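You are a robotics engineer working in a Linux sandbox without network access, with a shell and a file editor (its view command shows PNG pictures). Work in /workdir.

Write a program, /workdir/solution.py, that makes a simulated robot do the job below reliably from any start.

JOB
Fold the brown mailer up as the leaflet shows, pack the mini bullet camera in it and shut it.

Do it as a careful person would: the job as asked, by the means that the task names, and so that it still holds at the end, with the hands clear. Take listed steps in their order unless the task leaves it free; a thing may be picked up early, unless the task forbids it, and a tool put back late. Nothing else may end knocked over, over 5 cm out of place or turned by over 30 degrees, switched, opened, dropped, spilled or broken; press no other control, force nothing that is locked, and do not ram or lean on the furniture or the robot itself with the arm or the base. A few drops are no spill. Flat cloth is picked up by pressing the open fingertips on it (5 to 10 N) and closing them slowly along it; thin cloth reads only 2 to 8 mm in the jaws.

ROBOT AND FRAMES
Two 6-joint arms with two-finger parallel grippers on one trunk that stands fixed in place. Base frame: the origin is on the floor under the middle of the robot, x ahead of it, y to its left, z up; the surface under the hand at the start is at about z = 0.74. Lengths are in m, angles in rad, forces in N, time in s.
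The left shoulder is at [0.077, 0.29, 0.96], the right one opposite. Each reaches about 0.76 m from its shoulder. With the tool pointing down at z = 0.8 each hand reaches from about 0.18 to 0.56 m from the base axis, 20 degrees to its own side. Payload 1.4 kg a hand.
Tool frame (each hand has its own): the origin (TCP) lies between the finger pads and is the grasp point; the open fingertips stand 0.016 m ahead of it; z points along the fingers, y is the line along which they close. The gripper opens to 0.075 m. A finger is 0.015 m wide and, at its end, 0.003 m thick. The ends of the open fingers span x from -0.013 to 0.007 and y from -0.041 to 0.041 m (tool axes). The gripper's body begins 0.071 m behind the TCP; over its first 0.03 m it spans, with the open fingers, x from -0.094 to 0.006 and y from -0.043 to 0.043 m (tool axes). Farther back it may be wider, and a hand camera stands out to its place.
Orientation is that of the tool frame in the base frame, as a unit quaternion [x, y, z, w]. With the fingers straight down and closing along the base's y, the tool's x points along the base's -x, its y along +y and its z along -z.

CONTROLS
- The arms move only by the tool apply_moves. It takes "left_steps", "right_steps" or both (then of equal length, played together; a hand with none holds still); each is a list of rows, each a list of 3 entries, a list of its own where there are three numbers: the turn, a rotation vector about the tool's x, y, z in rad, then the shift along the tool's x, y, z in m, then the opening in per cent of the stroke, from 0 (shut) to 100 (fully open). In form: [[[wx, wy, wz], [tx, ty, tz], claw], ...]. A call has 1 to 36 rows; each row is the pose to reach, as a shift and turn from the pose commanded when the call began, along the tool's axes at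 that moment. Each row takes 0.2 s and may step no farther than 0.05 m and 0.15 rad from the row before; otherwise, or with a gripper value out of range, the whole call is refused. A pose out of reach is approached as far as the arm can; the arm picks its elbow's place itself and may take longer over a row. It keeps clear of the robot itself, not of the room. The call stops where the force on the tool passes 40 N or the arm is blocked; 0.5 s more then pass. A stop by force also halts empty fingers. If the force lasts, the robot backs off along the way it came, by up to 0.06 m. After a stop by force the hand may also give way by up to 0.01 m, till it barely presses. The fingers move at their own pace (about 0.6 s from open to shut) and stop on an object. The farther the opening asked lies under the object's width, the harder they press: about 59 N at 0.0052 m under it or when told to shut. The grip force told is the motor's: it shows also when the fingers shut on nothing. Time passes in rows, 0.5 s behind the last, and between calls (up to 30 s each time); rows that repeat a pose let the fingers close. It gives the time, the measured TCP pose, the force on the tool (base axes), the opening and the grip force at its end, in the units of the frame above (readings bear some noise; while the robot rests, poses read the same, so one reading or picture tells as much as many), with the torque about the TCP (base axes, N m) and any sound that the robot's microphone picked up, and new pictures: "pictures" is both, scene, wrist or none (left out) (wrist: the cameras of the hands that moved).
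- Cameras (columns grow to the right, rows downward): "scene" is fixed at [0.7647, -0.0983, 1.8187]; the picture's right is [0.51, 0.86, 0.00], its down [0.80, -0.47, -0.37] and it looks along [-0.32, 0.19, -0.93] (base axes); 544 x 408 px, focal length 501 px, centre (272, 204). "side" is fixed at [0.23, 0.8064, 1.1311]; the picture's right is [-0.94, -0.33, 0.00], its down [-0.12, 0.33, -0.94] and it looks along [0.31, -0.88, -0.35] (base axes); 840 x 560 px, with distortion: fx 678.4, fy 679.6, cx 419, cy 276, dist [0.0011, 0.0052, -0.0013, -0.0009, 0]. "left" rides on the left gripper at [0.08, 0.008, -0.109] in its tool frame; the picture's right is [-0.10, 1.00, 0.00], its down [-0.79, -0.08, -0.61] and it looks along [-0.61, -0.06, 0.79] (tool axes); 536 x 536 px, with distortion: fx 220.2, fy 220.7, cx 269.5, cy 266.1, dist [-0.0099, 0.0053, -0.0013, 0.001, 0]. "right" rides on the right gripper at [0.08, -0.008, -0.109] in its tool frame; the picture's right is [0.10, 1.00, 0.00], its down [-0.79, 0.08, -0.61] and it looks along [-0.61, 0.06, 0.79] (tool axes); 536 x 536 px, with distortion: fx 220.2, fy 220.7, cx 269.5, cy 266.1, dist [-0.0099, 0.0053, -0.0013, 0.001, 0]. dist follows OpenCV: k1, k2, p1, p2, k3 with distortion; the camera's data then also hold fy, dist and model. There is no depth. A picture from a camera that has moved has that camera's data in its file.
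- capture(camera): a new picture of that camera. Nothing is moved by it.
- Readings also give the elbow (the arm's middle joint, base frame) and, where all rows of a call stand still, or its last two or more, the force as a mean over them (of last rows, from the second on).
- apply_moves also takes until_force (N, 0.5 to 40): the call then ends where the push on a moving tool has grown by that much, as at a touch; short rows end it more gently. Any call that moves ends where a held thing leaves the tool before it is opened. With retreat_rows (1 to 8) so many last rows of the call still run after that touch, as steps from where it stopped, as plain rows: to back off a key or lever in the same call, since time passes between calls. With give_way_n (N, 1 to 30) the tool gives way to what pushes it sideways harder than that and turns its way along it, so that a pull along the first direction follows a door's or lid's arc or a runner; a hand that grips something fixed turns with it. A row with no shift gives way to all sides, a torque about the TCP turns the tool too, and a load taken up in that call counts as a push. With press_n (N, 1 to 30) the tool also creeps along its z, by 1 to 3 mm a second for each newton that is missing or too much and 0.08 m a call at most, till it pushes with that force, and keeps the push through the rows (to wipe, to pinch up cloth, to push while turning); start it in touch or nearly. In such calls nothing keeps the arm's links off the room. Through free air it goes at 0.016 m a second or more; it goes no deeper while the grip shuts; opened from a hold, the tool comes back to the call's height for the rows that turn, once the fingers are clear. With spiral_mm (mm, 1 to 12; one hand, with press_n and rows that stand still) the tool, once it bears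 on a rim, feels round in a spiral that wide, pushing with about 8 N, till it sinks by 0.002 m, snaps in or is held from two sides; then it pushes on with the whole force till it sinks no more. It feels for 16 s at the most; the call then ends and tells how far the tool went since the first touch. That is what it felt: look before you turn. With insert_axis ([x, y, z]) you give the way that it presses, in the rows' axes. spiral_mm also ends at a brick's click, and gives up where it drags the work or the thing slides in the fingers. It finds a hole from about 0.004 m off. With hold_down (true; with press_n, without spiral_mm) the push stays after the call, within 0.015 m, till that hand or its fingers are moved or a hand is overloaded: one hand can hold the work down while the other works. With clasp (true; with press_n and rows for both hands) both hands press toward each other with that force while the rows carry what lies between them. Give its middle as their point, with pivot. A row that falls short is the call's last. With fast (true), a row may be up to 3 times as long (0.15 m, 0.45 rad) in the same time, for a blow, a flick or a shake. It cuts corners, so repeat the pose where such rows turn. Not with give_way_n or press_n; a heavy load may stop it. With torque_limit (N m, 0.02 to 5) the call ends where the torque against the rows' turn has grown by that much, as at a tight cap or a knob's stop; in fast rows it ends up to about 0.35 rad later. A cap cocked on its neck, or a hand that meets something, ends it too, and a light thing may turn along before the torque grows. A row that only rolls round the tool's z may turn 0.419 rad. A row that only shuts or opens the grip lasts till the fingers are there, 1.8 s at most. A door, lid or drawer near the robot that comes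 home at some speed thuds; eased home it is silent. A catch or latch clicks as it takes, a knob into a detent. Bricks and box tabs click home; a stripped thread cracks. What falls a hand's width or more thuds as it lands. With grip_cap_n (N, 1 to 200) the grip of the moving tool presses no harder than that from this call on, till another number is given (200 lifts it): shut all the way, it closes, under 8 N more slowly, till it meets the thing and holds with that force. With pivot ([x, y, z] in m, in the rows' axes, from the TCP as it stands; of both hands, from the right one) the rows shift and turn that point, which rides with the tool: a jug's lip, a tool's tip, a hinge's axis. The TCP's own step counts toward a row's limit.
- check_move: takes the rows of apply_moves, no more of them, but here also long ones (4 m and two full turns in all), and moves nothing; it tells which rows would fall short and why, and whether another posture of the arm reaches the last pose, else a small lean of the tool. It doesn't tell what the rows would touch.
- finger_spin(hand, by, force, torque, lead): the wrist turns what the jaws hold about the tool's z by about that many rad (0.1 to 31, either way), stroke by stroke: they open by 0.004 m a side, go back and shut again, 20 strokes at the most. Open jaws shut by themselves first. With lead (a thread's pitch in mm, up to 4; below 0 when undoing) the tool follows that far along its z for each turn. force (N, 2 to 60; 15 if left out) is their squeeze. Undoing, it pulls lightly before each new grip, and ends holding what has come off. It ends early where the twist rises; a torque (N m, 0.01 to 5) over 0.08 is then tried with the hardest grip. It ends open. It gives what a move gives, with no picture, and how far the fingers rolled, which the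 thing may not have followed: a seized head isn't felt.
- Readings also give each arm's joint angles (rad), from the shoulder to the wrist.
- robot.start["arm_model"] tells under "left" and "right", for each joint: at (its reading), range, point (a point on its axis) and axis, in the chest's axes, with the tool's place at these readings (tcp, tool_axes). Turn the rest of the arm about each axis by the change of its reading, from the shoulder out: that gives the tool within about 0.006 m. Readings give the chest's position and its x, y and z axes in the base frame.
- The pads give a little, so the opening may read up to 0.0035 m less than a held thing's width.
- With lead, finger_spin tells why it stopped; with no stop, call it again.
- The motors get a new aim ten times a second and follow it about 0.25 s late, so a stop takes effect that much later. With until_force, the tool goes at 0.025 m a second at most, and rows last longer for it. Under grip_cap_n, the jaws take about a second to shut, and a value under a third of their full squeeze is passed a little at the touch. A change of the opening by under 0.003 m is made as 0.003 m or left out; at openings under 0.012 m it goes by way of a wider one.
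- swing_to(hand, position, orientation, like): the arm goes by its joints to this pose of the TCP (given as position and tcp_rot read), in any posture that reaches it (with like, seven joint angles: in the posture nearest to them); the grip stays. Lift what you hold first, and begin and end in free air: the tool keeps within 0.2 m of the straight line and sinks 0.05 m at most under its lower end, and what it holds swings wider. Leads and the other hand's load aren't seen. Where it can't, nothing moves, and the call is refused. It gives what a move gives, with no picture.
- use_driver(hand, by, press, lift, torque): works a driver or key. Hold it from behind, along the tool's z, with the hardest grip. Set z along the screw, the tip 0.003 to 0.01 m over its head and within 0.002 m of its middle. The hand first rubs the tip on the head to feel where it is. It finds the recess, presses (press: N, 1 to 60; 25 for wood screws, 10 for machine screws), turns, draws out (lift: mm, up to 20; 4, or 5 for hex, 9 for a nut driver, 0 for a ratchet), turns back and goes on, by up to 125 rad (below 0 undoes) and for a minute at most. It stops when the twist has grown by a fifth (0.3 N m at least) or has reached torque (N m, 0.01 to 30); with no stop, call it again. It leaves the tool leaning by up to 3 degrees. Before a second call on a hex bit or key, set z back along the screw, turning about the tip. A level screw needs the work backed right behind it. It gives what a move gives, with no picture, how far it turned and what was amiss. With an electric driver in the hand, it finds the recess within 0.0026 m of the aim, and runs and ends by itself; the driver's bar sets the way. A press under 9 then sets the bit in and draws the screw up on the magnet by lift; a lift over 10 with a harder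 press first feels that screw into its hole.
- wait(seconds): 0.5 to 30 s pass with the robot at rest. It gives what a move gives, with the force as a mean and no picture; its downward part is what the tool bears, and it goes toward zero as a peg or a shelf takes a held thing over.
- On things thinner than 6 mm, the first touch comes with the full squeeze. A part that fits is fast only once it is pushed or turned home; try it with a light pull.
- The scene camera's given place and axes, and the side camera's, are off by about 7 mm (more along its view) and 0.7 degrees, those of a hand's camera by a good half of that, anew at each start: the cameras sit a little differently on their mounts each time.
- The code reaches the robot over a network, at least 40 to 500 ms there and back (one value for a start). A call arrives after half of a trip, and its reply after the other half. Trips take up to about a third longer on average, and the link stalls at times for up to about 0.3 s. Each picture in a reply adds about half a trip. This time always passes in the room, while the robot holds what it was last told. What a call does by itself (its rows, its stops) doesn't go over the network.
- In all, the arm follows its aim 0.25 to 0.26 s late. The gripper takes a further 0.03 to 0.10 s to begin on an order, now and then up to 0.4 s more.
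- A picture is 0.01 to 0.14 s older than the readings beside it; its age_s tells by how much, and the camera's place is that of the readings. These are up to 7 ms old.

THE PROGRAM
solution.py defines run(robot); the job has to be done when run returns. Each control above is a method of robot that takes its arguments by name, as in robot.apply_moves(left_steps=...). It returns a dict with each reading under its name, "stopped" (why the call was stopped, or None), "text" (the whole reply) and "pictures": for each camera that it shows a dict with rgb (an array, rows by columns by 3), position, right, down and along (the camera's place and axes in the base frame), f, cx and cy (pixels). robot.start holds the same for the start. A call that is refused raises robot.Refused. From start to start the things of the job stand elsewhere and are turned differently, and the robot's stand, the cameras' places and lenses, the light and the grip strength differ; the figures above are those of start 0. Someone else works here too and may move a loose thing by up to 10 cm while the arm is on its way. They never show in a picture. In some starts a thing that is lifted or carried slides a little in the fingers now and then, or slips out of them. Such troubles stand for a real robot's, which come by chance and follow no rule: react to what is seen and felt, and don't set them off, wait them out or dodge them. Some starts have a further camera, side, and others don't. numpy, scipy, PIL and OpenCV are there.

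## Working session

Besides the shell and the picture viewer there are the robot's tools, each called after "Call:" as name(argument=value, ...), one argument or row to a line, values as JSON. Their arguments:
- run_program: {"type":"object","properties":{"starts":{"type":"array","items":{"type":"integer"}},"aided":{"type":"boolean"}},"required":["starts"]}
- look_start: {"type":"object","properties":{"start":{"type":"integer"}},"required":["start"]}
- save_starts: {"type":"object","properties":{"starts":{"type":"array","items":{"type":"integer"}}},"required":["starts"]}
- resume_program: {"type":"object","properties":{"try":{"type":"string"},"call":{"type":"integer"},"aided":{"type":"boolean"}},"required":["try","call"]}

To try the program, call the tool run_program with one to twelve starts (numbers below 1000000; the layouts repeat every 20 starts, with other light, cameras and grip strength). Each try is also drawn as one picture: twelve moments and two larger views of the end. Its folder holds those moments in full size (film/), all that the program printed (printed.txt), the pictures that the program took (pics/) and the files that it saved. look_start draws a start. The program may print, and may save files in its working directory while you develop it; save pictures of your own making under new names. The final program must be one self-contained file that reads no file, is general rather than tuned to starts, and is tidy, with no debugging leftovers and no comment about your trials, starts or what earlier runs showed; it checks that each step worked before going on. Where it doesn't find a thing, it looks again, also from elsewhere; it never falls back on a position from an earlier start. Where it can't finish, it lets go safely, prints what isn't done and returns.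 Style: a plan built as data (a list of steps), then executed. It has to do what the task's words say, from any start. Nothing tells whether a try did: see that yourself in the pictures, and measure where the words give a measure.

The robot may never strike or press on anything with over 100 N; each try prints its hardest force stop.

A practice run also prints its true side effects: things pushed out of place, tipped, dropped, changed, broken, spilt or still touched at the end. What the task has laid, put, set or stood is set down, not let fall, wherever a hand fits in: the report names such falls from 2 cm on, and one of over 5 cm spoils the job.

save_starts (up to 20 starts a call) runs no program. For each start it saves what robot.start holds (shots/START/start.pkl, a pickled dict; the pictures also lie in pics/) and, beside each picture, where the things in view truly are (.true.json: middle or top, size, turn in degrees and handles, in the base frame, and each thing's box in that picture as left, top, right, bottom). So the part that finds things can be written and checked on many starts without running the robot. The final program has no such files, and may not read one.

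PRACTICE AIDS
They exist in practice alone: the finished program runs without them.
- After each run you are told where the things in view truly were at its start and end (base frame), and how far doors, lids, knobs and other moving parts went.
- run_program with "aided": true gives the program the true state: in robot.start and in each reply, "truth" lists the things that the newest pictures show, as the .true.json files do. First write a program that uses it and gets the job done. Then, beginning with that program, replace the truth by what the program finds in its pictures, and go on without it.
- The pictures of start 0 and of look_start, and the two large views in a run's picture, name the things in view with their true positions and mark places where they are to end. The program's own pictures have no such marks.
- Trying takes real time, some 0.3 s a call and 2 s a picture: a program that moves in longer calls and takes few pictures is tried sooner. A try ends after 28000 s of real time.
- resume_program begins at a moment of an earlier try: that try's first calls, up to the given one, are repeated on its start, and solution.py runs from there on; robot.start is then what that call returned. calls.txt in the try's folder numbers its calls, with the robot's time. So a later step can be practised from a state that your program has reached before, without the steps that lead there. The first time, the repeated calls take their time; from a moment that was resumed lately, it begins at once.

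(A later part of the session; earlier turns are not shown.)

Call:
run_program(
  starts=[33,41,47,44],
  aided=true,
)

```text
start 33: the program ran to its end; ended at 664 s after 499 calls; force stops 0; side effects: none; picture: runs/080_start33/film.png
truly, at the start (base frame, m): brown mailer middle [0.249, 0.291, 0.741], turned -107.0 degrees; mini bullet camera middle [0.435, -0.058, 0.761], turned -66.0 degrees; brown mailer inside top [0.253, 0.29, 0.743], turned -107.0 degrees; brown mailer right inner wall middle [0.194, 0.113, 0.741], turned to 0.0 degrees (shut 90.0, open 0.0); brown mailer right back ear middle [0.293, 0.159, 0.741], turned to 0.0 degrees (shut 90.0, open 0.0); brown mailer left wall top middle [0.295, 0.439, 0.741], turned to 0.0 degrees (shut 90.0, open 0.0); brown mailer right wall top middle [0.203, 0.143, 0.741], turned to 0.0 degrees (shut 90.0, open 0.0); brown mailer left outer wall middle [0.285, 0.408, 0.741], turned to -0.0 degrees (shut 90.0, open 0.0); brown mailer left inner wall middle [0.304, 0.47, 0.741], turned to 0.0 degrees (shut 90.0, open 0.0); brown mailer right lid wing middle [0.376, 0.144, 0.741], turned to 0.0 degrees (shut 90.0, open 0.0); brown mailer left front ear middle [0.205, 0.424, 0.741], turned to -0.0 degrees (shut 90.0, open 0.0); brown mailer right outer wall middle [0.213, 0.174, 0.741], turned to -0.0 degrees (shut 90.0, open 0.0); brown mailer left back ear middle [0.361, 0.376, 0.741], turned to 0.0 degrees (shut 90.0, open 0.0); brown mailer front wall middle [0.17, 0.316, 0.741], turned to 0.0 degrees (shut 90.0, open 0.0); brown mailer back wall middle [0.329, 0.267, 0.741], turned to -0.0 degrees (shut 90.0, open 0.0); brown mailer right front ear middle [0.137, 0.207, 0.741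], turned to -0.0 degrees (shut 90.0, open 0.0)
truly, at the end (base frame, m): brown mailer middle [0.409, 0.019, 0.741], turned -93.0 degrees; mini bullet camera middle [0.414, 0.021, 0.764], turned -11.0 degrees; brown mailer left wall top middle [0.414, 0.109, 0.8], turned to 81.1 degrees (shut 90.0, open 0.0); brown mailer right wall top middle [0.405, -0.071, 0.799], turned to 90.6 degrees (shut 90.0, open 0.0); brown mailer left lid wing middle [0.411, 0.102, 0.786], turned to 88.7 degrees (shut 90.0, open 0.0); brown mailer left outer wall middle [0.414, 0.113, 0.771], turned to 89.6 degrees (shut 90.0, open 0.0); brown mailer left inner wall middle [0.413, 0.106, 0.772], turned to 98.1 degrees (shut 90.0, open 0.0); brown mailer right outer wall middle [0.404, -0.074, 0.771], turned to 89.6 degrees (shut 90.0, open 0.0); brown mailer right lid wing middle [0.402, -0.063, 0.786], turned to 87.8 degrees (shut 90.0, open 0.0); brown mailer right inner wall middle [0.405, -0.067, 0.771], turned to 89.7 degrees (shut 90.0, open 0.0); brown mailer tuck flap middle [0.358, 0.022, 0.788], turned to 97.3 degrees (shut 90.0, open 0.0); brown mailer lid middle [0.41, 0.019, 0.807], turned to 80.9 degrees (shut 90.0, open 0.0); mailer leaflet middle [0.671, 0.266, 0.873], turned -95.0 degrees; brown mailer front wall middle [0.355, 0.022, 0.77], turned to 89.1 degrees (shut 90.0, open 0.0); brown mailer back wall middle [0.462, 0.017, 0.771], turned to 91.2 degrees (shut 90.0, open 0.0)
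truly, parts that move: brown mailer right inner wall turns from 90 (shut) to 0 (open) degrees: 0 at the start, 0 to 108.2 on the way, 89.7 at the end; brown mailer right back ear turns from 90 (shut) to 0 (open) degrees: 0 at the start, 0 to 157.3 on the way, 89.5 at the end; brown mailer left wall top turns from 90 (shut) to 0 (open) degrees: 0 at the start, 0 to 93.2 on the way, 81.1 at the end; brown mailer right wall top turns from 90 (shut) to 0 (open) degrees: 0 at the start, 0 to 98.1 on the way, 90.6 at the end; brown mailer left outer wall turns from 90 (shut) to 0 (open) degrees: -0 at the start, -0.6 to 90.2 on the way, 89.6 at the end; brown mailer left inner wall turns from 90 (shut) to 0 (open) degrees: 0 at the start, 0 to 110.6 on the way, 98.1 at the end; brown mailer right lid wing turns from 90 (shut) to 0 (open) degrees: 0 at the start, 0 to 161.8 on the way, 87.8 at the end; brown mailer left front ear turns from 90 (shut) to 0 (open) degrees: -0 at the start, -25 to 153 on the way, 89.5 at the end
left []

start 41: the program ran to its end; ended at 682 s after 453 calls; force stops 1, the hardest at 42 N; side effects: none; picture: runs/080_start41/film.png
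truly, at the start (base frame, m): brown mailer middle [0.338, 0.14, 0.741], turned -128.0 degrees; mini bullet camera middle [0.376, -0.235, 0.761], turned -69.0 degrees; brown mailer inside top [0.341, 0.138, 0.743], turned -128.0 degrees; brown mailer right back ear middle [0.333, 0.001, 0.741], turned to 0.0 degrees (shut 90.0, open 0.0); brown mailer left outer wall middle [0.413, 0.237, 0.741], turned to -0.0 degrees (shut 90.0, open 0.0); brown mailer right lid wing middle [0.406, -0.042, 0.741], turned to 0.0 degrees (shut 90.0, open 0.0); brown mailer front wall middle [0.273, 0.191, 0.741], turned to 0.0 degrees (shut 90.0, open 0.0); brown mailer back wall middle [0.404, 0.09, 0.741], turned to -0.0 degrees (shut 90.0, open 0.0); brown mailer left front ear middle [0.343, 0.28, 0.741], turned to -0.0 degrees (shut 90.0, open 0.0); brown mailer left back ear middle [0.472, 0.18, 0.741], turned to 0.0 degrees (shut 90.0, open 0.0); brown mailer left wall top middle [0.433, 0.263, 0.741], turned to 0.0 degrees (shut 90.0, open 0.0); brown mailer right inner wall middle [0.224, -0.007, 0.741], turned to 0.0 degrees (shut 90.0, open 0.0); brown mailer right wall top middle [0.243, 0.018, 0.741], turned to 0.0 degrees (shut 90.0, open 0.0); brown mailer right outer wall middle [0.263, 0.043, 0.741], turned to -0.0 degrees (shut 90.0, open 0.0); brown mailer left inner wall middle [0.452, 0.288, 0.741], turned to 0.0 degrees (shut 90.0, open 0.0); brown mailer lid middle [0.468, 0.04, 0.741], turned to -0.0 degrees (shut 90.0, open 0.0)
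truly, at the end (base frame, m): brown mailer middle [0.431, 0.016, 0.741], turned -89.0 degrees; mini bullet camera middle [0.427, -0.417, 0.761], turned -179.0 degrees; brown mailer inside top [0.435, 0.016, 0.743], turned -89.0 degrees; brown mailer left wall top middle [0.429, 0.144, 0.791], turned to 42.3 degrees (shut 90.0, open 0.0); brown mailer left inner wall middle [0.429, 0.117, 0.806], turned to 61.0 degrees (shut 90.0, open 0.0); brown mailer right inner wall middle [0.434, -0.171, 0.742], turned to 0.0 degrees (shut 90.0, open 0.0); brown mailer left outer wall middle [0.429, 0.127, 0.765], turned to 52.6 degrees (shut 90.0, open 0.0); brown mailer left front ear middle [0.395, 0.108, 0.772], turned to 81.6 degrees (shut 90.0, open 0.0); brown mailer right wall top middle [0.434, -0.139, 0.742], turned to -0.0 degrees (shut 90.0, open 0.0); brown mailer left lid wing middle [0.526, 0.12, 0.844], turned to -0.9 degrees (shut 90.0, open 0.0); brown mailer left back ear middle [0.472, 0.109, 0.776], turned to 82.2 degrees (shut 90.0, open 0.0); brown mailer right front ear middle [0.399, -0.078, 0.772], turned to 82.2 degrees (shut 90.0, open 0.0); brown mailer right outer wall middle [0.433, -0.107, 0.742], turned to 0.2 degrees (shut 90.0, open 0.0); brown mailer right lid wing middle [0.53, -0.086, 0.844], turned to 0.0 degrees (shut 90.0, open 0.0); brown mailer right back ear middle [0.475, -0.075, 0.776], turned to 86.8 degrees (shut 90.0, open 0.0); brown mailer front wall middle [0.374, 0.015, 0.77], turned to 83.3 degrees (shut 90.0, open 0.0)
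truly, parts that move: brown mailer right back ear turns from 90 (shut) to 0 (open) degrees: 0 at the start, -0.2 to 157.1 on the way, 86.8 at the end; brown mailer left outer wall turns from 90 (shut) to 0 (open) degrees: -0 at the start, -2.1 to 92.3 on the way, 52.6 at the end; brown mailer right lid wing turns from 90 (shut) to 0 (open) degrees: 0 at the start, 0 to 0 on the way, 0 at the end; brown mailer front wall turns from 90 (shut) to 0 (open) degrees: 0 at the start, 0 to 143.1 on the way, 83.3 at the end; brown mailer back wall turns from 90 (shut) to 0 (open) degrees: -0 at the start, -0 to 130.1 on the way, 67.6 at the end; brown mailer left front ear turns from 90 (shut) to 0 (open) degrees: -0 at the start, -18.1 to 148.7 on the way, 81.6 at the end; brown mailer left back ear turns from 90 (shut) to 0 (open) degrees: 0 at the start, 0 to 153.5 on the way, 82.2 at the end; brown mailer left wall top turns from 90 (shut) to 0 (open) degrees: 0 at the start, 0 to 78.2 on the way, 42.3 at the end
left ['roll the left side over its ears']

start 47: the program ran to its end; ended at 875 s after 559 calls; force stops 0; side effects: none; picture: runs/080_start47/film.png
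truly, at the start (base frame, m): brown mailer middle [0.422, 0.157, 0.741], turned -58.0 degrees; mini bullet camera middle [0.467, -0.106, 0.761], turned 98.0 degrees; brown mailer inside top [0.426, 0.159, 0.743], turned -58.0 degrees; brown mailer left front ear middle [0.293, 0.21, 0.741], turned to -0.0 degrees (shut 90.0, open 0.0); brown mailer left outer wall middle [0.358, 0.261, 0.741], turned to -0.0 degrees (shut 90.0, open 0.0); brown mailer left wall top middle [0.341, 0.288, 0.741], turned to 0.0 degrees (shut 90.0, open 0.0); brown mailer left inner wall middle [0.324, 0.315, 0.741], turned to 0.0 degrees (shut 90.0, open 0.0); brown mailer front wall middle [0.352, 0.113, 0.741], turned to 0.0 degrees (shut 90.0, open 0.0); brown mailer left back ear middle [0.432, 0.296, 0.741], turned to 0.0 degrees (shut 90.0, open 0.0); brown mailer back wall middle [0.493, 0.201, 0.741], turned to -0.0 degrees (shut 90.0, open 0.0); brown mailer left lid wing middle [0.508, 0.331, 0.741], turned to 0.0 degrees (shut 90.0, open 0.0); brown mailer right front ear middle [0.413, 0.017, 0.741], turned to -0.0 degrees (shut 90.0, open 0.0); brown mailer lid middle [0.562, 0.243, 0.741], turned to -0.0 degrees (shut 90.0, open 0.0); brown mailer right outer wall middle [0.487, 0.053, 0.741], turned to -0.0 degrees (shut 90.0, open 0.0); brown mailer right back ear middle [0.551, 0.103, 0.741], turned to 0.0 degrees (shut 90.0, open 0.0); brown mailer right wall top middle [0.504, 0.025, 0.741], turned to 0.0 degrees (shut 90.0, open 0.0)
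truly, at the end (base frame, m): brown mailer middle [0.421, 0.032, 0.741], turned -89.0 degrees; mini bullet camera middle [0.429, 0.033, 0.764], turned 174.0 degrees; brown mailer inside top [0.425, 0.032, 0.743], turned -89.0 degrees; brown mailer left lid wing middle [0.467, 0.135, 0.853], turned to 20.3 degrees (shut 90.0, open 0.0); brown mailer left wall top middle [0.42, 0.122, 0.8], turned to 81.2 degrees (shut 90.0, open 0.0); brown mailer left outer wall middle [0.42, 0.126, 0.771], turned to 89.6 degrees (shut 90.0, open 0.0); brown mailer left inner wall middle [0.42, 0.119, 0.772], turned to 98.0 degrees (shut 90.0, open 0.0); brown mailer left back ear middle [0.45, 0.123, 0.769], turned to 89.5 degrees (shut 90.0, open 0.0); brown mailer right lid wing middle [0.478, -0.07, 0.853], turned to 0.1 degrees (shut 90.0, open 0.0); brown mailer right wall top middle [0.423, -0.058, 0.8], turned to 81.7 degrees (shut 90.0, open 0.0); brown mailer right outer wall middle [0.423, -0.061, 0.771], turned to 89.6 degrees (shut 90.0, open 0.0); brown mailer right inner wall middle [0.423, -0.054, 0.772], turned to 97.9 degrees (shut 90.0, open 0.0); brown mailer right back ear middle [0.453, -0.057, 0.769], turned to 89.5 degrees (shut 90.0, open 0.0); brown mailer tuck flap middle [0.457, 0.033, 0.92], turned to 53.0 degrees (shut 90.0, open 0.0); brown mailer lid middle [0.476, 0.033, 0.852], turned to -1.2 degrees (shut 90.0, open 0.0); brown mailer front wall middle [0.367, 0.031, 0.77], turned to 89.8 degrees (shut 90.0, open 0.0)
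truly, parts that move: brown mailer left front ear turns from 90 (shut) to 0 (open) degrees: -0 at the start, -18.3 to 149.4 on the way, 89.5 at the end; brown mailer left outer wall turns from 90 (shut) to 0 (open) degrees: -0 at the start, -1.3 to 90.3 on the way, 89.6 at the end; brown mailer left wall top turns from 90 (shut) to 0 (open) degrees: 0 at the start, 0 to 90.3 on the way, 81.2 at the end; brown mailer left inner wall turns from 90 (shut) to 0 (open) degrees: 0 at the start, 0 to 111.5 on the way, 98 at the end; brown mailer front wall turns from 90 (shut) to 0 (open) degrees: 0 at the start, 0 to 143.1 on the way, 89.8 at the end; brown mailer left back ear turns from 90 (shut) to 0 (open) degrees: 0 at the start, 0 to 152.4 on the way, 89.5 at the end; brown mailer back wall turns from 90 (shut) to 0 (open) degrees: -0 at the start, -0 to 129.1 on the way, 90.3 at the end; brown mailer left lid wing turns from 90 (shut) to 0 (open) degrees: 0 at the start, -16.4 to 27.9 on the way, 20.3 at the end
left ['bend the left lid wing']

start 44: the program ran to its end; ended at 936 s after 552 calls; force stops 0; side effects: none; picture: runs/080_start44/film.png
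truly, at the start (base frame, m): brown mailer middle [0.336, 0.168, 0.741], turned -78.0 degrees; mini bullet camera middle [0.474, -0.111, 0.761], turned 84.0 degrees; brown mailer inside top [0.34, 0.169, 0.743], turned -78.0 degrees; brown mailer left back ear middle [0.392, 0.296, 0.741], turned to 0.0 degrees (shut 90.0, open 0.0); brown mailer left outer wall middle [0.31, 0.288, 0.741], turned to -0.0 degrees (shut 90.0, open 0.0); brown mailer back wall middle [0.417, 0.185, 0.741], turned to -0.0 degrees (shut 90.0, open 0.0); brown mailer left wall top middle [0.303, 0.319, 0.741], turned to 0.0 degrees (shut 90.0, open 0.0); brown mailer left lid wing middle [0.475, 0.303, 0.741], turned to 0.0 degrees (shut 90.0, open 0.0); brown mailer left inner wall middle [0.296, 0.35, 0.741], turned to 0.0 degrees (shut 90.0, open 0.0); brown mailer lid middle [0.496, 0.202, 0.741], turned to -0.0 degrees (shut 90.0, open 0.0); brown mailer left front ear middle [0.232, 0.262, 0.741], turned to -0.0 degrees (shut 90.0, open 0.0); brown mailer front wall middle [0.255, 0.15, 0.741], turned to 0.0 degrees (shut 90.0, open 0.0); brown mailer right back ear middle [0.439, 0.074, 0.741], turned to 0.0 degrees (shut 90.0, open 0.0); brown mailer right outer wall middle [0.362, 0.048, 0.741], turned to -0.0 degrees (shut 90.0, open 0.0); brown mailer tuck flap middle [0.572, 0.219, 0.741], turned to -0.0 degrees (shut 90.0, open 0.0); brown mailer right lid wing middle [0.519, 0.102, 0.741], turned to 0.0 degrees (shut 90.0, open 0.0)
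truly, at the end (base frame, m): brown mailer left wall top middle [0.422, 0.11, 0.8], turned to 81.6 degrees (shut 90.0, open 0.0); brown mailer left outer wall middle [0.422, 0.113, 0.771], turned to 89.6 degrees (shut 90.0, open 0.0); brown mailer left inner wall middle [0.422, 0.106, 0.772], turned to 97.6 degrees (shut 90.0, open 0.0); brown mailer left lid wing middle [0.422, 0.102, 0.776], turned to 91.0 degrees (shut 90.0, open 0.0); brown mailer right wall top middle [0.415, -0.07, 0.799], turned to 90.7 degrees (shut 90.0, open 0.0); brown mailer right outer wall middle [0.415, -0.073, 0.771], turned to 89.6 degrees (shut 90.0, open 0.0); brown mailer right inner wall middle [0.415, -0.067, 0.771], turned to 89.6 degrees (shut 90.0, open 0.0); brown mailer right lid wing middle [0.416, -0.063, 0.776], turned to 87.8 degrees (shut 90.0, open 0.0); brown mailer lid middle [0.419, 0.02, 0.797], turned to 90.9 degrees (shut 90.0, open 0.0); brown mailer front wall middle [0.364, 0.022, 0.77], turned to 89.1 degrees (shut 90.0, open 0.0); brown mailer tuck flap middle [0.367, 0.022, 0.77], turned to 88.7 degrees (shut 90.0, open 0.0); brown mailer back wall middle [0.472, 0.018, 0.771], turned to 91.3 degrees (shut 90.0, open 0.0)
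truly, parts that move: brown mailer left back ear turns from 90 (shut) to 0 (open) degrees: 0 at the start, 0 to 154 on the way, 89.5 at the end; brown mailer left outer wall turns from 90 (shut) to 0 (open) degrees: -0 at the start, -1.4 to 90.3 on the way, 89.6 at the end; brown mailer back wall turns from 90 (shut) to 0 (open) degrees: -0 at the start, -0.1 to 129.1 on the way, 91.3 at the end; brown mailer left wall top turns from 90 (shut) to 0 (open) degrees: 0 at the start, -0.1 to 93.5 on the way, 81.6 at the end; brown mailer left lid wing turns from 90 (shut) to 0 (open) degrees: 0 at the start, -14.9 to 168.7 on the way, 91 at the end; brown mailer left inner wall turns from 90 (shut) to 0 (open) degrees: 0 at the start, 0 to 111 on the way, 97.6 at the end; brown mailer lid turns from 90 (shut) to 0 (open) degrees: -0 at the start, -18 to 91.2 on the way, 90.9 at the end; brown mailer left front ear turns from 90 (shut) to 0 (open) degrees: -0 at the start, -28.3 to 149.1 on the way, 89.5 at the end
left []
```

```bash
cd /workdir && ls runs | tail -6 && for s in 33 44; do echo "=== $s"; awk '/^S13 /{p=1} p' runs/080_start$s/dev.txt | cut -c1-200; done
```

```text
078_start49
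079_start33
080_start33
080_start41
080_start44
080_start47
=== 33
S13 #253 roll the left side over its ears
  L31 #260 ssr q0.93 0s |  @418 25 -4 | d -5 -10 -2  
  L32 #267 ssl q0.97 0s | bw=86 rbe=86 @418 24 -4 | d -5 -10 -2  
  L33 #271 ssl q0.97 0s |  @418 24 -4 | d -5 -9 -2  
  L34 #278 ssl q0.97 1s | low=11 lwt=6 liw=5 @418 23 -4 | d -5 -10 -1 low-3 liw+4 rwt-4 
   stop #281: stopped in row 15 (left hand): the held thing left the tool; the commanded pose is now the measured 
  L35 #289 sslr q0.96 2s | lfe=90 low=90 lwt=75 liw=104 rbe=88 @414 20 -1 | d -5 -11 -2 lfe-6 liw+5 
S14 #289 click the left tabs into their slots
  L36 #299 ssl q0.98 1s | bw=83 rbe=86 @419 17 -4 | d -5 -11 -2 lfe-7 liw+7 
   heard #304: heard: click, click
  L37 #309 sslr q0.99 2s | fw=88 bw=87 lwt=82 liw=97 @420 16 -5 | d -5 -11 -1 lfe-7 
S15 #309 roll the right side over its ears
  L38 #314 ssl q0.96 0s |  @420 16 -5 | d -5 -11 -1 lfe-4 liw-6 
  L39 #321 ssr q0.98 0s |  @419 14 -4 | d -5 -11 -2 lfe-4 liw-9 
  L40 #325 ssr q0.97 0s |  @419 14 -4 | d -5 -12 -2 lfe-4 low+3 liw-5 
  L41 #332 ssr q0.96 1s | row=11 rwt=6 riw=5 @419 14 -4 | d -5 -10 -2 lfe-5 low+4 liw-4 rbe+3 
   stop #334: stopped in row 3 (right hand): the held thing left the tool; the commanded pose is now the measured 
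  L42 #343 sslr q0.95 2s | rfe=90 rbe=90 row=90 rwt=79 riw=100 @420 15 -4 | d -5 -11 -1 lfe-5 low+6 liw-4 riw+8 
S16 #343 click the right tabs into their slots
  L43 #348 ssr q0.98 0s |  @420 15 -4 | d -5 -10 -1 lfe-5 low+6 liw-5 rfe-4 riw+8 
   heard #352: heard: click, click
  L44 #359 sslr q0.97 2s | bw=89 rwt=84 riw=95 @420 15 -4 | d -5 -11 -1 l+3 lfe-4 low+3 riw+7 
S17 #359 pack the bullet camera
  I45 item 408 -408 0 true 428 -398 761 -178
  L46 #376 ssr q0.91 1s |  @416 18 -2 | d -5 -13 -2 l+3 lfe-5 low+6 liw-5 rfe-5 riw+7 
  I47 item 414 11 168 true 416 19 764 -11
  L48 #385 sslr q0.97 0s |  @412 17 -4 | d -5 -12 -1 l+3 low+6 liw-5 rfe-5 rbe-4 riw+9 
S18 #385 bend the tuck flap
  L49 #389 ssr q0.96 0s |  @412 17 -4 | d -5 -11 -1 l+3 lfe-9 low+7 liw-5 rfe-5 rbe-5 riw+10 
  L50 #396 ssl q0.97 0s |  @411 22 -4 | d -5 -11 -1 l+4 low+7 liw-4 rfe-5 rbe-5 riw+9 
  L51 #400 ssl q0.97 0s |  @411 22 -4 | d -5 -10 -1 l+4 tf-5 low+8 liw-4 rfe-5 rbe-6 riw+10 
  L52 #411 sslr q0.98 1s | l=-5 tf=53 @413 22 -4 | d -5 -11 -2 low+7 rfe-5 rbe-4 riw+10 
S19 #411 bend the left lid wing
  L53 #415 ssl q0.92 0s |  @413 22 -4 | d -6 -11 -2 low+8 rfe-5 rbe-4 rwt-3 riw+10 
  L54 #424 sslr q0.98 1s | l=-6 llw=88 @410 23 -3 | d -4 -10 -1 low+9 rfe-5 rbe-4 rwt-4 riw+11 
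S20 #424 bend the right lid wing
  L55 #431 ssl q0.97 0s | fw=89 @410 22 -3 | d -5 -10 -1 lfe-4 low+8 llw+4 rfe-6 rwt-4 riw+15 
  L56 #438 ssr q0.98 0s | liw=99 @410 19 -3 | d -5 -10 -1 lfe-4 lbe+6 low+8 llw+4 rfe-8 rwt-4 riw+15 
  L57 #442 ssr q0.98 0s |  @410 19 -3 | d -5 -10 -1 lfe-4 lbe+6 low+7 llw+4 riw+15 
  L58 #451 sslr q0.96 1s | rlw=84 @409 19 -3 | d -5 -10 -1 lfe-5 low+5 llw+5 riw+13 
S21 #451 lower the lid with its flaps inside
  L59 #458 ssl q0.98 0s |  @409 19 -3 | d -5 -10 -1 lfe-6 low+8 rfe-9 riw+13 
  L60 #464 ssr q0.98 1s | bw=91 l=28 tf=96 @409 19 -3 | d -4 -10 -2 low+8 rfe-8 riw+13 rlw+3 
  L61 #468 ssr q0.98 0s |  @409 19 -3 | d -5 -10 -2 low+7 rfe-7 riw+13 
  L62 #476 ssl q0.92 0s | rwt=86 rlw=87 @409 19 -3 | d -4 -10 -2 low+8 rfe-7 rwt-4 riw+14 
  L63 #499 sslr q0.96 1s | l=81 rwt=91 riw=90 @409 19 -3 | d -5 -10 -2 l+26 tf-25 low+5 lwt-4 rfe-7 rwt-9 riw+20 
S22 #499 press the lid home
END []
=== 44
S13 #267 roll the left side over its ears
  L33 #275 ssr q0.95 0s |  @408 25 -4 | d 4 0 -0  
  L34 #282 ssl q0.97 0s | bw=86 rbe=84 @409 25 -5 | d 3 -1 -0 rbe+4 
  L35 #286 ssl q0.97 0s |  @409 25 -5 | d 3 0 -0 rbe+4 
  L36 #293 ssl q0.96 1s | low=10 lwt=6 liw=5 rbe=82 @407 21 -7 | d 3 -1 -0 rbe+4 
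   stop #295: stopped in row 3 (left hand): the held thing left the tool; the commanded pose is now the measured o
  L37 #304 sslr q0.97 2s | fw=85 lfe=90 lbe=90 low=90 lwt=73 liw=106 @405 20 -7 | d 4 -1 0 lfe-4 lbe-5 lwt+3 liw+4 
S14 #304 click the left tabs into their slots
  L38 #314 ssl q0.98 0s | bw=82 @406 21 -6 | d 4 -2 -0 lfe-5 lbe-7 liw+7 
   heard #320: heard: click, click
  L39 #325 sslr q0.98 2s | fw=88 bw=87 lwt=84 liw=96 @407 21 -6 | d 4 -2 -1 lfe-6 lbe-8 lwt-37 liw+6 
S15 #325 roll the right side over its ears
  L40 #329 ssl q0.97 0s |  @407 21 -6 | d 3 -2 -0 lfe-4 lbe-5 lwt-36 liw+5 
  L41 #336 ssr q0.98 0s |  @406 18 -6 | d 4 -2 -0 lfe-4 lbe-5 lwt-35 liw+6 
  L42 #340 ssr q0.98 0s |  @406 18 -6 | d 4 -2 -0 lfe-4 lbe-7 lwt-32 liw+5 
  L43 #347 ssr q0.96 1s | row=11 rwt=6 riw=5 @406 18 -6 | d 3 -2 -1 lfe-5 lbe-9 lwt-31 liw+4 
   stop #349: stopped in row 6 (right hand): the held thing left the tool; the commanded pose is now the measured 
  L44 #358 sslr q0.96 2s | rfe=90 rbe=90 row=90 rwt=78 riw=101 @407 19 -6 | d 4 -2 -0 lfe-4 lbe-8 lwt-24 rfe-7 rbe-4 riw+7 
S16 #358 click the right tabs into their slots
  L45 #362 ssr q0.98 0s |  @407 19 -6 | d 4 -2 -0 tf+4 lfe-4 lwt-23 rfe-8 rbe-4 riw+7 
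   heard #366: heard: click, click
  L46 #373 sslr q0.94 2s | bw=89 rwt=82 riw=97 @407 19 -6 | d 4 -2 -0 lfe-4 lwt-22 liw-4 rbe-4 rwt+3 riw+6 
S17 #373 pack the bullet camera
  I47 item 414 -408 0 true 411 -412 761 0
  L48 #389 ssr q0.94 0s |  @403 20 -5 | d 3 -3 -0 lfe-4 lwt-20 liw-4 rfe-9 rbe-4 row+3 riw+6 
  I49 item 411 32 168 true 402 22 764 166
  L50 #398 sslr q0.97 0s |  @397 20 -6 | d 4 -2 -1 lwt-22 rfe-9 rbe-4 riw+8 
S18 #398 bend the tuck flap
  L51 #402 ssr q0.97 0s |  @397 20 -6 | d 4 -1 -1 lfe-8 lwt-15 liw-5 rfe-9 rbe-4 riw+9 
  L52 #409 ssl q0.97 0s |  @397 23 -6 | d 3 -1 -1 lwt-15 liw-6 rfe-10 rbe-4 riw+8 rlw-3 
  L53 #413 ssl q0.96 0s |  @397 23 -6 | d 3 -1 -1 lwt-14 liw-6 rfe-10 rbe-5 rwt-4 riw+9 rlw-4 
  L54 #424 sslr q0.98 1s | l=-3 tf=54 @398 22 -7 | d 4 -1 -0 lwt-10 liw-8 rfe-5 rbe-4 rwt-5 riw+10 
S19 #424 bend the left lid wing
  L55 #428 ssl q0.93 0s |  @398 22 -7 | d 4 -1 -0 lwt-9 liw-8 rfe-5 rbe-5 rwt-5 riw+11 
  L56 #432 ssl q0.92 0s |  @398 22 -7 | d 4 -1 -0 lwt-7 liw-9 rfe-5 rbe-5 rwt-5 riw+11 
  L57 #441 sslr q0.99 1s | llw=91 @396 24 -5 | d 4 -2 -1 lwt-5 liw-10 rfe-5 rbe-5 rwt-5 riw+11 
S20 #441 bend the right lid wing
  L58 #448 ssl q0.97 0s |  @396 24 -6 | d 4 -2 0 lfe-10 lwt-5 liw-10 rfe-5 rbe-5 rwt-6 riw+12 
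  L59 #461 sslr q0.97 0s | fw=91 @418 22 -1 | d 4 -1 -1 lfe-10 lbe-11 lwt-6 liw-10 rfe-7 rwt-5 riw+12 
  L60 #465 ssl q0.99 0s |  @418 22 -1 | d 4 -2 -1 lfe-6 lbe-6 lwt-7 liw-10 rfe-7 rwt-7 riw+14 
  L61 #472 ssr q0.98 0s | liw=98 @418 20 -1 | d 4 -2 -1 lfe-6 lbe-7 lwt-7 liw-11 rwt-6 riw+14 
  L62 #476 ssr q0.96 0s |  @418 20 -1 | d 3 -2 -1 lfe-6 lbe-7 lwt-7 liw-12 rbe-9 rwt-6 riw+13 
  L63 #485 sslr q0.98 1s | rlw=17 @417 20 -2 | d 4 -2 -0 lfe-5 lwt-6 liw-13 rbe-9 rwt-4 riw+11 
  L64 #489 ssr q0.92 0s | rlw=5 @417 20 -2 | d 4 -2 0 fw+3 lfe-5 lwt-5 liw-13 rbe-10 rwt-4 riw+11 rlw+12 
  L65 #498 sslr q0.97 1s | l=-1 rlw=87 @417 20 -2 | d 4 -2 -0 lfe-3 lwt-4 liw-13 rbe-11 riw+9 
S21 #498 lower the lid with its flaps inside
  L66 #505 ssl q0.98 0s | lwt=82 @417 20 -2 | d 5 -2 0 lfe-3 lwt-4 liw-13 rbe-11 rwt-3 riw+11 
  L67 #511 ssr q0.98 1s | bw=91 l=37 tf=82 @417 20 -2 | d 5 -2 0 lwt-4 liw-14 rfe-9 rbe-9 rwt-3 riw+11 
  L68 #515 ssr q0.98 0s |  @417 20 -2 | d 5 -2 0 lwt-4 liw-14 rfe-10 rwt-3 riw+11 
  L69 #522 ssl q0.96 0s |  @417 20 -2 | d 5 -2 0 lwt-3 liw-14 rfe-10 rwt-5 riw+11 
  L70 #552 sslr q0.99 1s | l=91 tf=89 rwt=91 riw=90 @419 20 -2 | d 4 -2 -1 l+10 tf-9 lwt-4 liw-14 rfe-10 rwt-12 riw+18 
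S22 #552 press the lid home
END []
```

View /workdir/runs/080_start44/film.png

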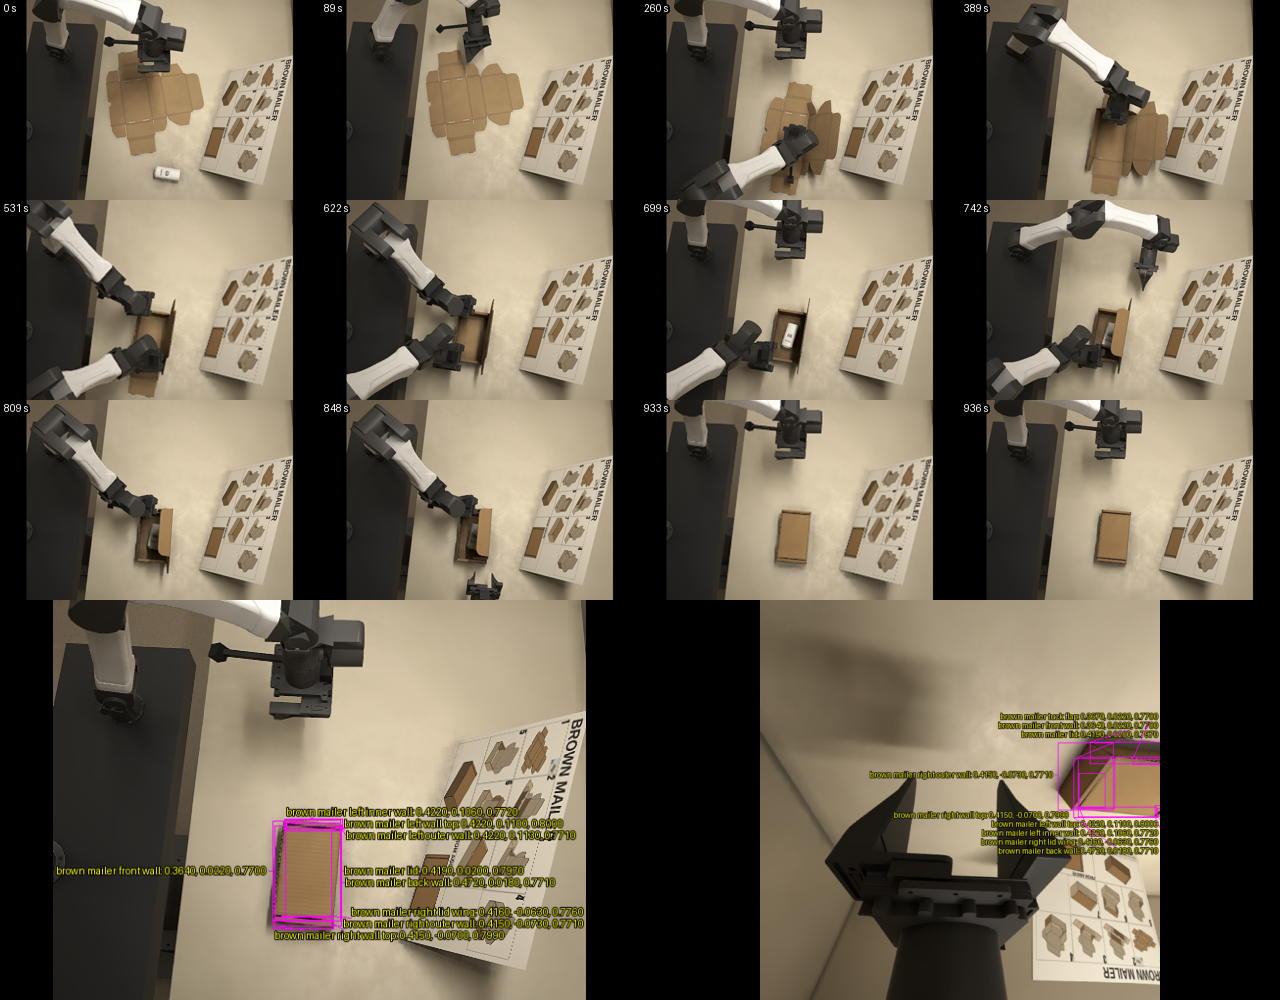

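```bash
cd /workdir && for s in 41; do echo "=== $s"; awk '/^S6 /{p=1} p' runs/080_start$s/dev.txt | cut -c1-170; done
```

```text
=== 41
S6 #126 raise the front wall
  L15 #133 ssr q0.84 1s |  @433 18 0 | d -11 1 -0  
  L16 #140 ssl q0.83 1s |  @434 19 0 | d -11 0 -0  
  L17 #145 ssl q0.88 0s |  @434 19 0 | d -12 0 -0  
  L18 #171 sslr q0.86 1s | fw=84 lfe=-5 rfe=-5 @434 18 0 | d -12 1 -0  
S7 #171 crease the front wall further
S8 #171 fold the left front ear in
  L19 #178 ssr q0.90 0s |  @434 18 0 | d -12 1 -0  
  L20 #185 ssl q0.89 1s |  @434 19 0 | d -12 0 -0  
  L21 #189 ssl q0.90 0s |  @434 19 0 | d -12 0 -0  
  L22 #200 sslr q0.81 3s | fw=74 lfe=80 @432 15 1 | d -12 1 0  
S9 #200 fold the left back ear in
  L23 #204 ssl q0.80 5s |  @432 15 1 | d -11 1 0  
  L24 #213 sslr q0.85 1s | bw=51 lbe=82 @432 15 1 | d -11 1 0  
S10 #213 fold the right front ear in
  L25 #222 ssl q0.86 0s |  @433 16 1 | d -12 0 0  
  L26 #229 ssr q0.83 0s |  @433 16 1 | d -12 -1 0  
  L27 #234 ssr q0.84 0s |  @433 16 1 | d -13 -1 0  
  L28 #243 sslr q0.82 1s | rfe=82 @433 16 1 | d -13 -1 0  
S11 #243 fold the right back ear in
  L29 #247 ssr q0.84 0s |  @433 16 1 | d -12 -1 0  
  L30 #257 sslr q0.86 1s | bw=54 rbe=87 @433 16 1 | d -12 -1 0  
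S12 #257 set the front wall upright
  L31 #261 ssr q0.85 0s |  @433 16 1 | d -12 -1 0  
  L32 #269 sslr q0.84 1s | fw=84 @433 16 2 | d -12 -1 -0  
S13 #269 roll the left side over its ears
  L33 #277 ssr q0.91 0s |  @433 16 2 | d -12 -1 -0  
  L34 #284 ssl q0.93 0s | bw=85 rbe=85 @434 15 1 | d -12 0 -0  
  L35 #288 ssl q0.83 1s |  @434 15 1 | d -12 -1 -0  
  L36 #295 ssl q0.79 6s | low=11 lwt=6 liw=5 @433 13 1 | d -12 -1 -0  
  L37 #304 sslr q0.95 3s | fw=82 lfe=84 lbe=86 low=67 lwt=39 liw=73 rbe=87 @430 9 3 | d -12 0 -0 lfe-5 lwt+8 liw-9 
S12 #304 set the front wall upright
  L38 #314 ssl q0.88 0s | bw=68 lfe=80 lbe=82 low=51 lwt=36 liw=69 @431 10 3 | d -12 -1 0 lwt+7 liw-7 
  L39 #322 ssr q0.84 0s | low=36 liw=74 @431 10 3 | d -12 -1 0 low+15 lwt+6 liw-12 
  L40 #326 ssr q0.81 1s |  @431 10 3 | d -13 0 0 low+9 lwt+4 liw-9 
  L41 #334 sslr q0.85 1s | fw=84 liw=72 @431 10 3 | d -12 0 0 lwt+8 liw-8 
S13 #334 roll the left side over its ears
  L42 #341 ssr q0.92 0s |  @431 10 3 | d -12 -1 0 riw+3 
  L43 #348 ssl q0.92 0s | bw=86 liw=68 @431 11 4 | d -12 0 -1 liw-9 riw+3 
  L44 #352 ssl q0.92 0s | low=40 @431 11 4 | d -12 0 -0 lwt+10 liw-11 riw+3 
   stop #355: stopped in row 25 (left hand): the held thing left the tool; the commanded pose is now the measured 
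   stop #359: stopped in row 34 (left hand): the held thing left the tool; the commanded pose is now the measured 
  L45 #367 sslr q0.95 2s | lfe=84 lbe=86 low=65 lwt=32 liw=75 rbe=84 @433 8 2 | d -12 -1 0 lfe-4 lwt+13 liw-14 riw+3 
S12 #367 set the front wall upright
S13 #367 roll the left side over its ears
  L46 #371 ssl q0.94 0s | lfe=81 lbe=83 low=52 liw=71 @433 8 2 | d -12 0 0 lwt+12 liw-12 riw+3 
  L47 #380 sslr q0.95 9s | lwt=44 liw=60 rbe=97 @418 -25 12 | d -12 0 0 lwt+31 liw-33 rbe-12 
S12 #380 set the front wall upright
S13 #380 roll the left side over its ears
  L48 #389 ssl q0.94 0s | fw=81 bw=68 rbe=87 @414 -17 13 | d -12 -1 -0 lwt+31 liw-32 
  L49 #400 sslr q0.94 0s | bw=63 lwt=42 liw=58 @438 19 -3 | d -13 0 1 lwt+29 liw-31 
  L50 #407 ssr q0.91 0s |  @438 19 -3 | d -13 0 1 liw-27 
  L51 #414 ssl q0.94 0s | bw=84 @437 20 -3 | d -13 0 0 liw-26 
  L52 #418 ssl q0.93 0s |  @437 20 -3 | d -13 0 0 lwt+22 liw-24 
  L53 #429 sslr q0.96 2s | lfe=84 lbe=85 low=63 lwt=45 liw=66 @434 18 -1 | d -13 -1 0  
S12 #429 set the front wall upright
S13 #429 roll the left side over its ears
  L54 #433 ssl q0.95 0s | lfe=81 lbe=82 low=53 lwt=42 liw=60 @434 18 -1 | d -13 0 0  
  L55 #444 sslr q0.95 2s | fw=83 lfe=85 lbe=85 low=66 lwt=45 liw=66 rbe=89 @431 16 1 | d -12 -1 -0 lfe-4 rbe-5 
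S12 #444 set the front wall upright
S13 #444 roll the left side over its ears
END ['roll the left side over its ears']
```

```bash
cd /workdir && for s in 47; do echo "=== $s"; awk '/^S13 /{p=1} p' runs/080_start$s/dev.txt | cut -c1-170; done; for s in 33 44 47; do echo == $s; grep -E '^S|RECOVER|stop' runs/080_start$s/dev.txt | awk '/^S13 /{exit} {print}' | cut -c1-60 | tr '\n' ';' | sed 's/ [a-z][^;]*;/ /g'; echo; done
```

```text
=== 47
S13 #311 roll the left side over its ears
  L37 #319 ssr q0.97 0s |  @409 21 -5 | d -4 -6 -1  
  L38 #326 ssl q0.97 0s | bw=85 rbe=85 @409 22 -5 | d -4 -6 -1 rbe+6 
  L39 #330 ssl q0.98 0s |  @409 22 -5 | d -5 -6 -1 rbe+6 
  L40 #337 ssl q0.97 1s | low=12 lwt=6 liw=6 @409 19 -5 | d -5 -7 -1 rbe+6 
  L41 #346 sslr q0.97 2s | lfe=90 lbe=90 low=90 lwt=73 liw=106 @407 16 -4 | d -5 -6 -1 lfe-5 lwt+3 liw+4 
S14 #346 click the left tabs into their slots
  L42 #354 ssl q0.98 1s | rbe=88 @408 17 -3 | d -5 -7 -1 lfe-7 lwt+4 liw+6 
   heard #359: heard: click, click
  L43 #365 sslr q0.99 2s | fw=88 bw=88 lwt=83 liw=96 @409 16 -3 | d -5 -7 -2 lfe-7 liw+8 
S15 #365 roll the right side over its ears
  L44 #369 ssl q0.98 0s |  @409 16 -3 | d -5 -7 -2 l+3 lfe-4 lbe-4 liw+8 
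  L45 #376 ssr q0.98 0s |  @407 11 -3 | d -5 -7 -1 lfe-4 lbe-4 liw+8 
  L46 #380 ssr q0.98 0s |  @407 11 -3 | d -5 -7 -2 lfe-4 lbe-5 liw+7 
  L47 #387 ssr q0.95 1s | row=9 rwt=5 riw=4 @407 12 -4 z744 | d -5 -5 -1 lfe-5 lbe-6 liw+7 rbe+4 row+4 riw-5 
   stop #388: stopped in row 33 (right hand): the held thing left the tool; the commanded pose is now the measured
   stop #391: stopped in row 3 (right hand): the held thing left the tool; the commanded pose is now the measured 
   stop #393: stopped in row 4 (right hand): the held thing left the tool; the commanded pose is now the measured 
   stop #396: stopped in row 5 (right hand): the held thing left the tool; the commanded pose is now the measured 
  L48 #404 sslr q0.98 2s | liw=98 row=52 rwt=52 riw=65 @409 14 -3 | d -5 -6 -1 lfe-5 lbe-5 liw+7 rbe+3 
  L49 #409 ssr q0.98 0s |  @409 14 -3 | d -5 -6 -1 lfe-5 lbe-6 liw+6 rbe+3 
  L50 #420 sslr q0.97 2s | rfe=90 rbe=90 row=90 rwt=76 riw=103 @409 14 -3 | d -5 -6 -1 l+4 lfe-5 lbe-5 liw+7 rfe-4 rbe+6 riw+5 
S16 #420 click the right tabs into their slots
  L51 #424 ssr q0.98 0s |  @409 14 -3 | d -5 -6 -1 l+5 lfe-5 liw+7 rfe-4 rwt+3 riw+5 
   heard #427: heard: click, click
  L52 #434 sslr q0.93 2s | rwt=82 riw=97 @409 14 -3 | d -5 -6 -1 bw-3 l+5 lfe-5 liw+7 rwt+4 riw+5 
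S17 #434 pack the bullet camera
  I53 item 405 -411 0 true 421 -408 761 2
  L54 #450 ssr q0.92 0s | bw=89 lwt=81 @404 15 -2 | d -5 -7 -1 l+5 lfe-5 liw+8 rfe-4 row+4 rwt+4 riw+4 
  I55 item 406 20 172 true 410 16 764 171
  L56 #459 sslr q0.95 0s |  @403 15 -2 | d -5 -6 -2 l+5 lfe-7 liw+8 rbe+6 row+4 riw+4 
S18 #459 bend the tuck flap
  L57 #466 ssl q0.98 0s |  @403 15 -2 | d -5 -7 -2 l+4 lfe-6 lbe-9 liw+9 rfe-6 rwt+3 riw+4 
  L58 #479 sslr q0.98 0s | fw=90 @426 23 -1 | d -5 -6 -1 l+4 lfe-5 lbe-8 liw+9 rfe-7 rwt+5 riw+3 
  L59 #486 ssr q0.98 0s |  @426 23 -1 | d -5 -6 -1 l+4 lfe-7 lwt-3 liw+11 rfe-5 rbe+8 rwt+5 
  L60 #493 ssl q0.98 0s |  @426 30 -1 | d -5 -7 -1 bw-3 l+5 lfe-9 lwt-4 liw+11 rfe-5 rbe+8 row+4 rwt+5 
  L61 #497 ssl q0.98 0s |  @426 30 -1 | d -5 -7 -1 l+5 tf-4 lwt-4 liw+12 rfe-6 rbe+8 rwt+5 
  L62 #508 sslr q0.98 1s | l=-7 tf=54 @427 30 -2 | d -4 -7 -1 l+3 lwt-3 liw+11 rfe-4 rbe+8 rwt+5 
S19 #508 bend the left lid wing
  L63 #513 ssl q0.92 0s |  @427 30 -1 | d -4 -7 -2 l+3 lwt-4 liw+11 rfe-4 rbe+9 rwt+5 
  L64 #522 sslr q0.98 2s | bw=91 l=2 llw=28 @420 33 2 | d -4 -7 -1 liw+11 rfe-4 rbe+9 rwt+5 
  L65 #526 ssl q0.98 0s |  @420 33 2 | d -4 -8 -1 liw+11 rfe-4 rbe+9 row+4 rwt+4 
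  L66 #535 sslr q0.98 1s | llw=20 @421 33 2 | d -4 -7 -2 liw+11 rfe-4 rbe+10 row+3 rwt+3 riw+3 
  L67 #539 ssl q0.93 0s |  @421 33 2 | d -4 -8 -2 l+3 liw+10 rfe-4 rbe+10 row+4 riw+3 
  L68 #548 sslr q0.99 1s | l=-1 @422 33 1 | d -4 -7 -1 liw+10 rfe-4 rbe+10 row+4 rwt+3 riw+3 
END ['bend the left lid wing']
== 33
S0 #0 S1 #13 S2 #25 S3 #45 S4 #60 S5 #92 S6 #112 S7 #154 S8 #154 S9 #183 S10 #197 S11 #227 S12 #241 
== 44
S0 #0 S1 #11 S2 #24 S3 #44 S4 #59 S5 #91 S6 #129 S7 #171 S8 #171 S9 #199 S10 #211 S11 #240 S12 #254 
== 47
S0 #0 S1 #14 S2 #27    S3 #47 S4 #63 S5 #95 S6 #166 S7 #209 S8 #209 S9 #239 S10 #254 S11 #284 S12 #299 
```

```bash
cd /workdir && cat dev/calls.py | head -30; python3 dev/calls.py 080s41 288 304; echo; python3 dev/calls.py 080s33 271 289; echo;  python3 dev/calls.py 080s47 380 400
```

```text
"""calls.py run first last: the readings of these calls, in the mailer's frame as last believed"""
exec(open('/workdir/dev/p.py').read())
L=load(sys.argv[1]); a,z=int(sys.argv[2]),int(sys.argv[3])
for c in L['calls']:
    if a<=c['n']<=z and c['k']!='capture':
        b=unplain([l for l in L['looks'] if l['n']<c['n']][-1]['after']); I=inverse(b.mailer.frame); o=c['o']
        h='left' if 'left_steps' in c['a'] or c['a'].get('hand')=='left' else 'right'; T=I@chain(h,b.arm_joints(h,o))[0]; w=o[h+'_width']*1e3
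        print('#%d'%c['n'],h[0],c['k'][:2],'rows',len(c['a'].get(h+'_steps',[])),'tips',fmt(place(T,TIP+(0,w/2,0)),1),'/',fmt(place(T,TIP-(0,w/2,0)),1),'w%.1f g%.0f'%(w,o[h+'_grip_force']),'F',fmt(I[:3,:3]@o[h+'_contact_force']),o['stopped'] or '')
#289 l ap rows 1 tips -11.5 233.9 54.0 / -11.5 233.9 54.0 w0.0 g0 F -2 0 -0 
#290 r ap rows 4 tips 27.5 -97.2 30.8 / 27.7 -99.1 30.5 w2.0 g52 F 1 2 0 
#291 l ap rows 7 tips -11.1 196.1 12.4 / -11.1 196.1 12.4 w0.0 g0 F 1 2 -1 
#292 r ap rows 5 tips 22.3 -95.1 27.4 / 22.5 -97.4 27.4 w2.3 g52 F 0 -2 12 
#296 l ap rows 32 tips -9.2 98.4 9.6 / -9.2 72.3 9.4 w26.1 g0 F -1 1 2 
#297 l ap rows 10 tips -8.2 93.1 9.9 / -8.1 83.9 9.9 w9.2 g17 F -1 -2 -0 
#298 l ap rows 34 tips -8.1 93.3 9.5 / -8.0 83.4 9.5 w9.9 g2 F -1 -1 4 
#299 l ap rows 3 tips -8.5 104.4 10.8 / -8.3 70.4 10.8 w34.0 g1 F 0 0 -2 
#300 l ap rows 5 tips -45.5 104.4 69.9 / -45.5 70.7 69.7 w33.7 g0 F 1 -1 -1 

#272 l ap rows 1 tips -9.1 233.2 55.3 / -9.1 233.2 55.3 w0.0 g0 F -4 -2 0 
#273 r ap rows 4 tips 27.3 -98.6 33.8 / 27.4 -100.7 33.5 w2.1 g53 F 1 2 4 
#274 l ap rows 7 tips -8.7 196.5 13.9 / -8.7 196.5 13.9 w0.0 g0 F 3 3 -2 
#275 r ap rows 5 tips 23.3 -95.0 29.8 / 23.5 -97.1 29.8 w2.1 g54 F -1 -1 14 
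#279 l ap rows 32 tips -5.5 92.7 16.0 / -5.6 66.6 16.4 w26.1 g2 F 0 0 1 
#280 l ap rows 10 tips -4.8 91.0 16.0 / -4.7 82.0 16.1 w9.0 g34 F 2 -1 2 
#281 l ap rows 34 tips -4.8 93.6 12.6 / -4.6 80.1 12.7 w13.5 g0 F 0 -1 -0 stopped in row 15 (left hand): the held thing left the tool; the commanded pose is now the measured one
#282 r ap rows 5 tips 22.2 -92.9 29.4 / 22.3 -95.0 29.4 w2.1 g54 F 1 -1 14 
#283 l ap rows 20 tips -9.0 92.2 11.0 / -9.0 82.3 11.0 w9.9 g4 F -1 0 4 
#284 l ap rows 3 tips -9.9 104.0 11.3 / -10.0 70.1 11.1 w33.9 g0 F 0 0 -2 
#285 l ap rows 5 tips -45.3 104.0 71.5 / -45.3 70.1 71.4 w33.9 g0 F 2 0 0 

#381 r ap rows 1 tips -9.7 -236.1 52.8 / -9.7 -236.1 52.8 w0.0 g44 F 2 -1 -1 
#382 l ap rows 4 tips -14.7 100.3 27.6 / -14.8 91.8 29.0 w8.6 g59 F 1 -1 3 
#383 r ap rows 7 tips -9.1 -193.6 13.9 / -9.1 -193.6 13.9 w0.0 g45 F 2 0 -1 
#384 l ap rows 4 tips -16.8 96.7 26.4 / -16.9 88.1 26.5 w8.6 g59 F -4 2 13 
#388 r ap rows 33 tips -3.7 -71.5 15.5 / -4.0 -97.9 15.3 w26.4 g2 F -1 0 -0 stopped in row 33 (right hand): the held thing left the tool; the commanded pose is now the measured one
#389 l ap rows 4 tips -15.5 95.6 25.9 / -15.5 87.0 26.0 w8.6 g59 F 0 -1 12 
#390 r ap rows 1 tips -7.6 -71.5 11.4 / -7.5 -97.7 11.5 w26.2 g0 F 0 1 2 
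#391 r ap rows 10 tips -4.4 -80.0 12.6 / -4.6 -96.3 12.6 w16.3 g3 F 1 -1 0 stopped in row 3 (right hand): the held thing left the tool; the commanded pose is now the measured one
#392 l ap rows 4 tips -16.4 94.2 26.4 / -16.4 85.6 26.5 w8.6 g59 F 3 -1 11 
#393 r ap rows 8 tips -4.0 -84.1 13.0 / -4.2 -95.8 13.2 w11.7 g3 F -1 0 -1 stopped in row 4 (right hand): the held thing left the tool; the commanded pose is now the measured one
#394 l ap rows 4 tips -15.8 96.3 25.9 / -15.7 87.7 26.0 w8.6 g59 F 3 -1 12 
#395 r ap rows 5 tips -6.3 -85.0 12.1 / -6.3 -93.8 12.2 w8.8 g18 F 1 -2 0 
#396 r ap rows 34 tips -5.2 -84.5 13.2 / -5.3 -95.3 13.3 w10.8 g2 F 0 -1 -0 stopped in row 5 (right hand): the held thing left the tool; the commanded pose is now the measured one
#397 l ap rows 4 tips -16.4 95.6 25.9 / -16.4 87.0 26.0 w8.6 g59 F 0 0 13 
#398 r ap rows 30 tips -10.1 -83.5 10.8 / -10.1 -93.8 10.9 w10.3 g4 F 0 -1 4 
#399 r ap rows 3 tips -10.2 -69.5 12.2 / -10.1 -103.8 12.2 w34.3 g0 F 0 0 -1 
#400 r ap rows 5 tips -45.6 -69.5 72.5 / -45.3 -103.8 72.4 w34.3 g0 F 1 1 0 
```

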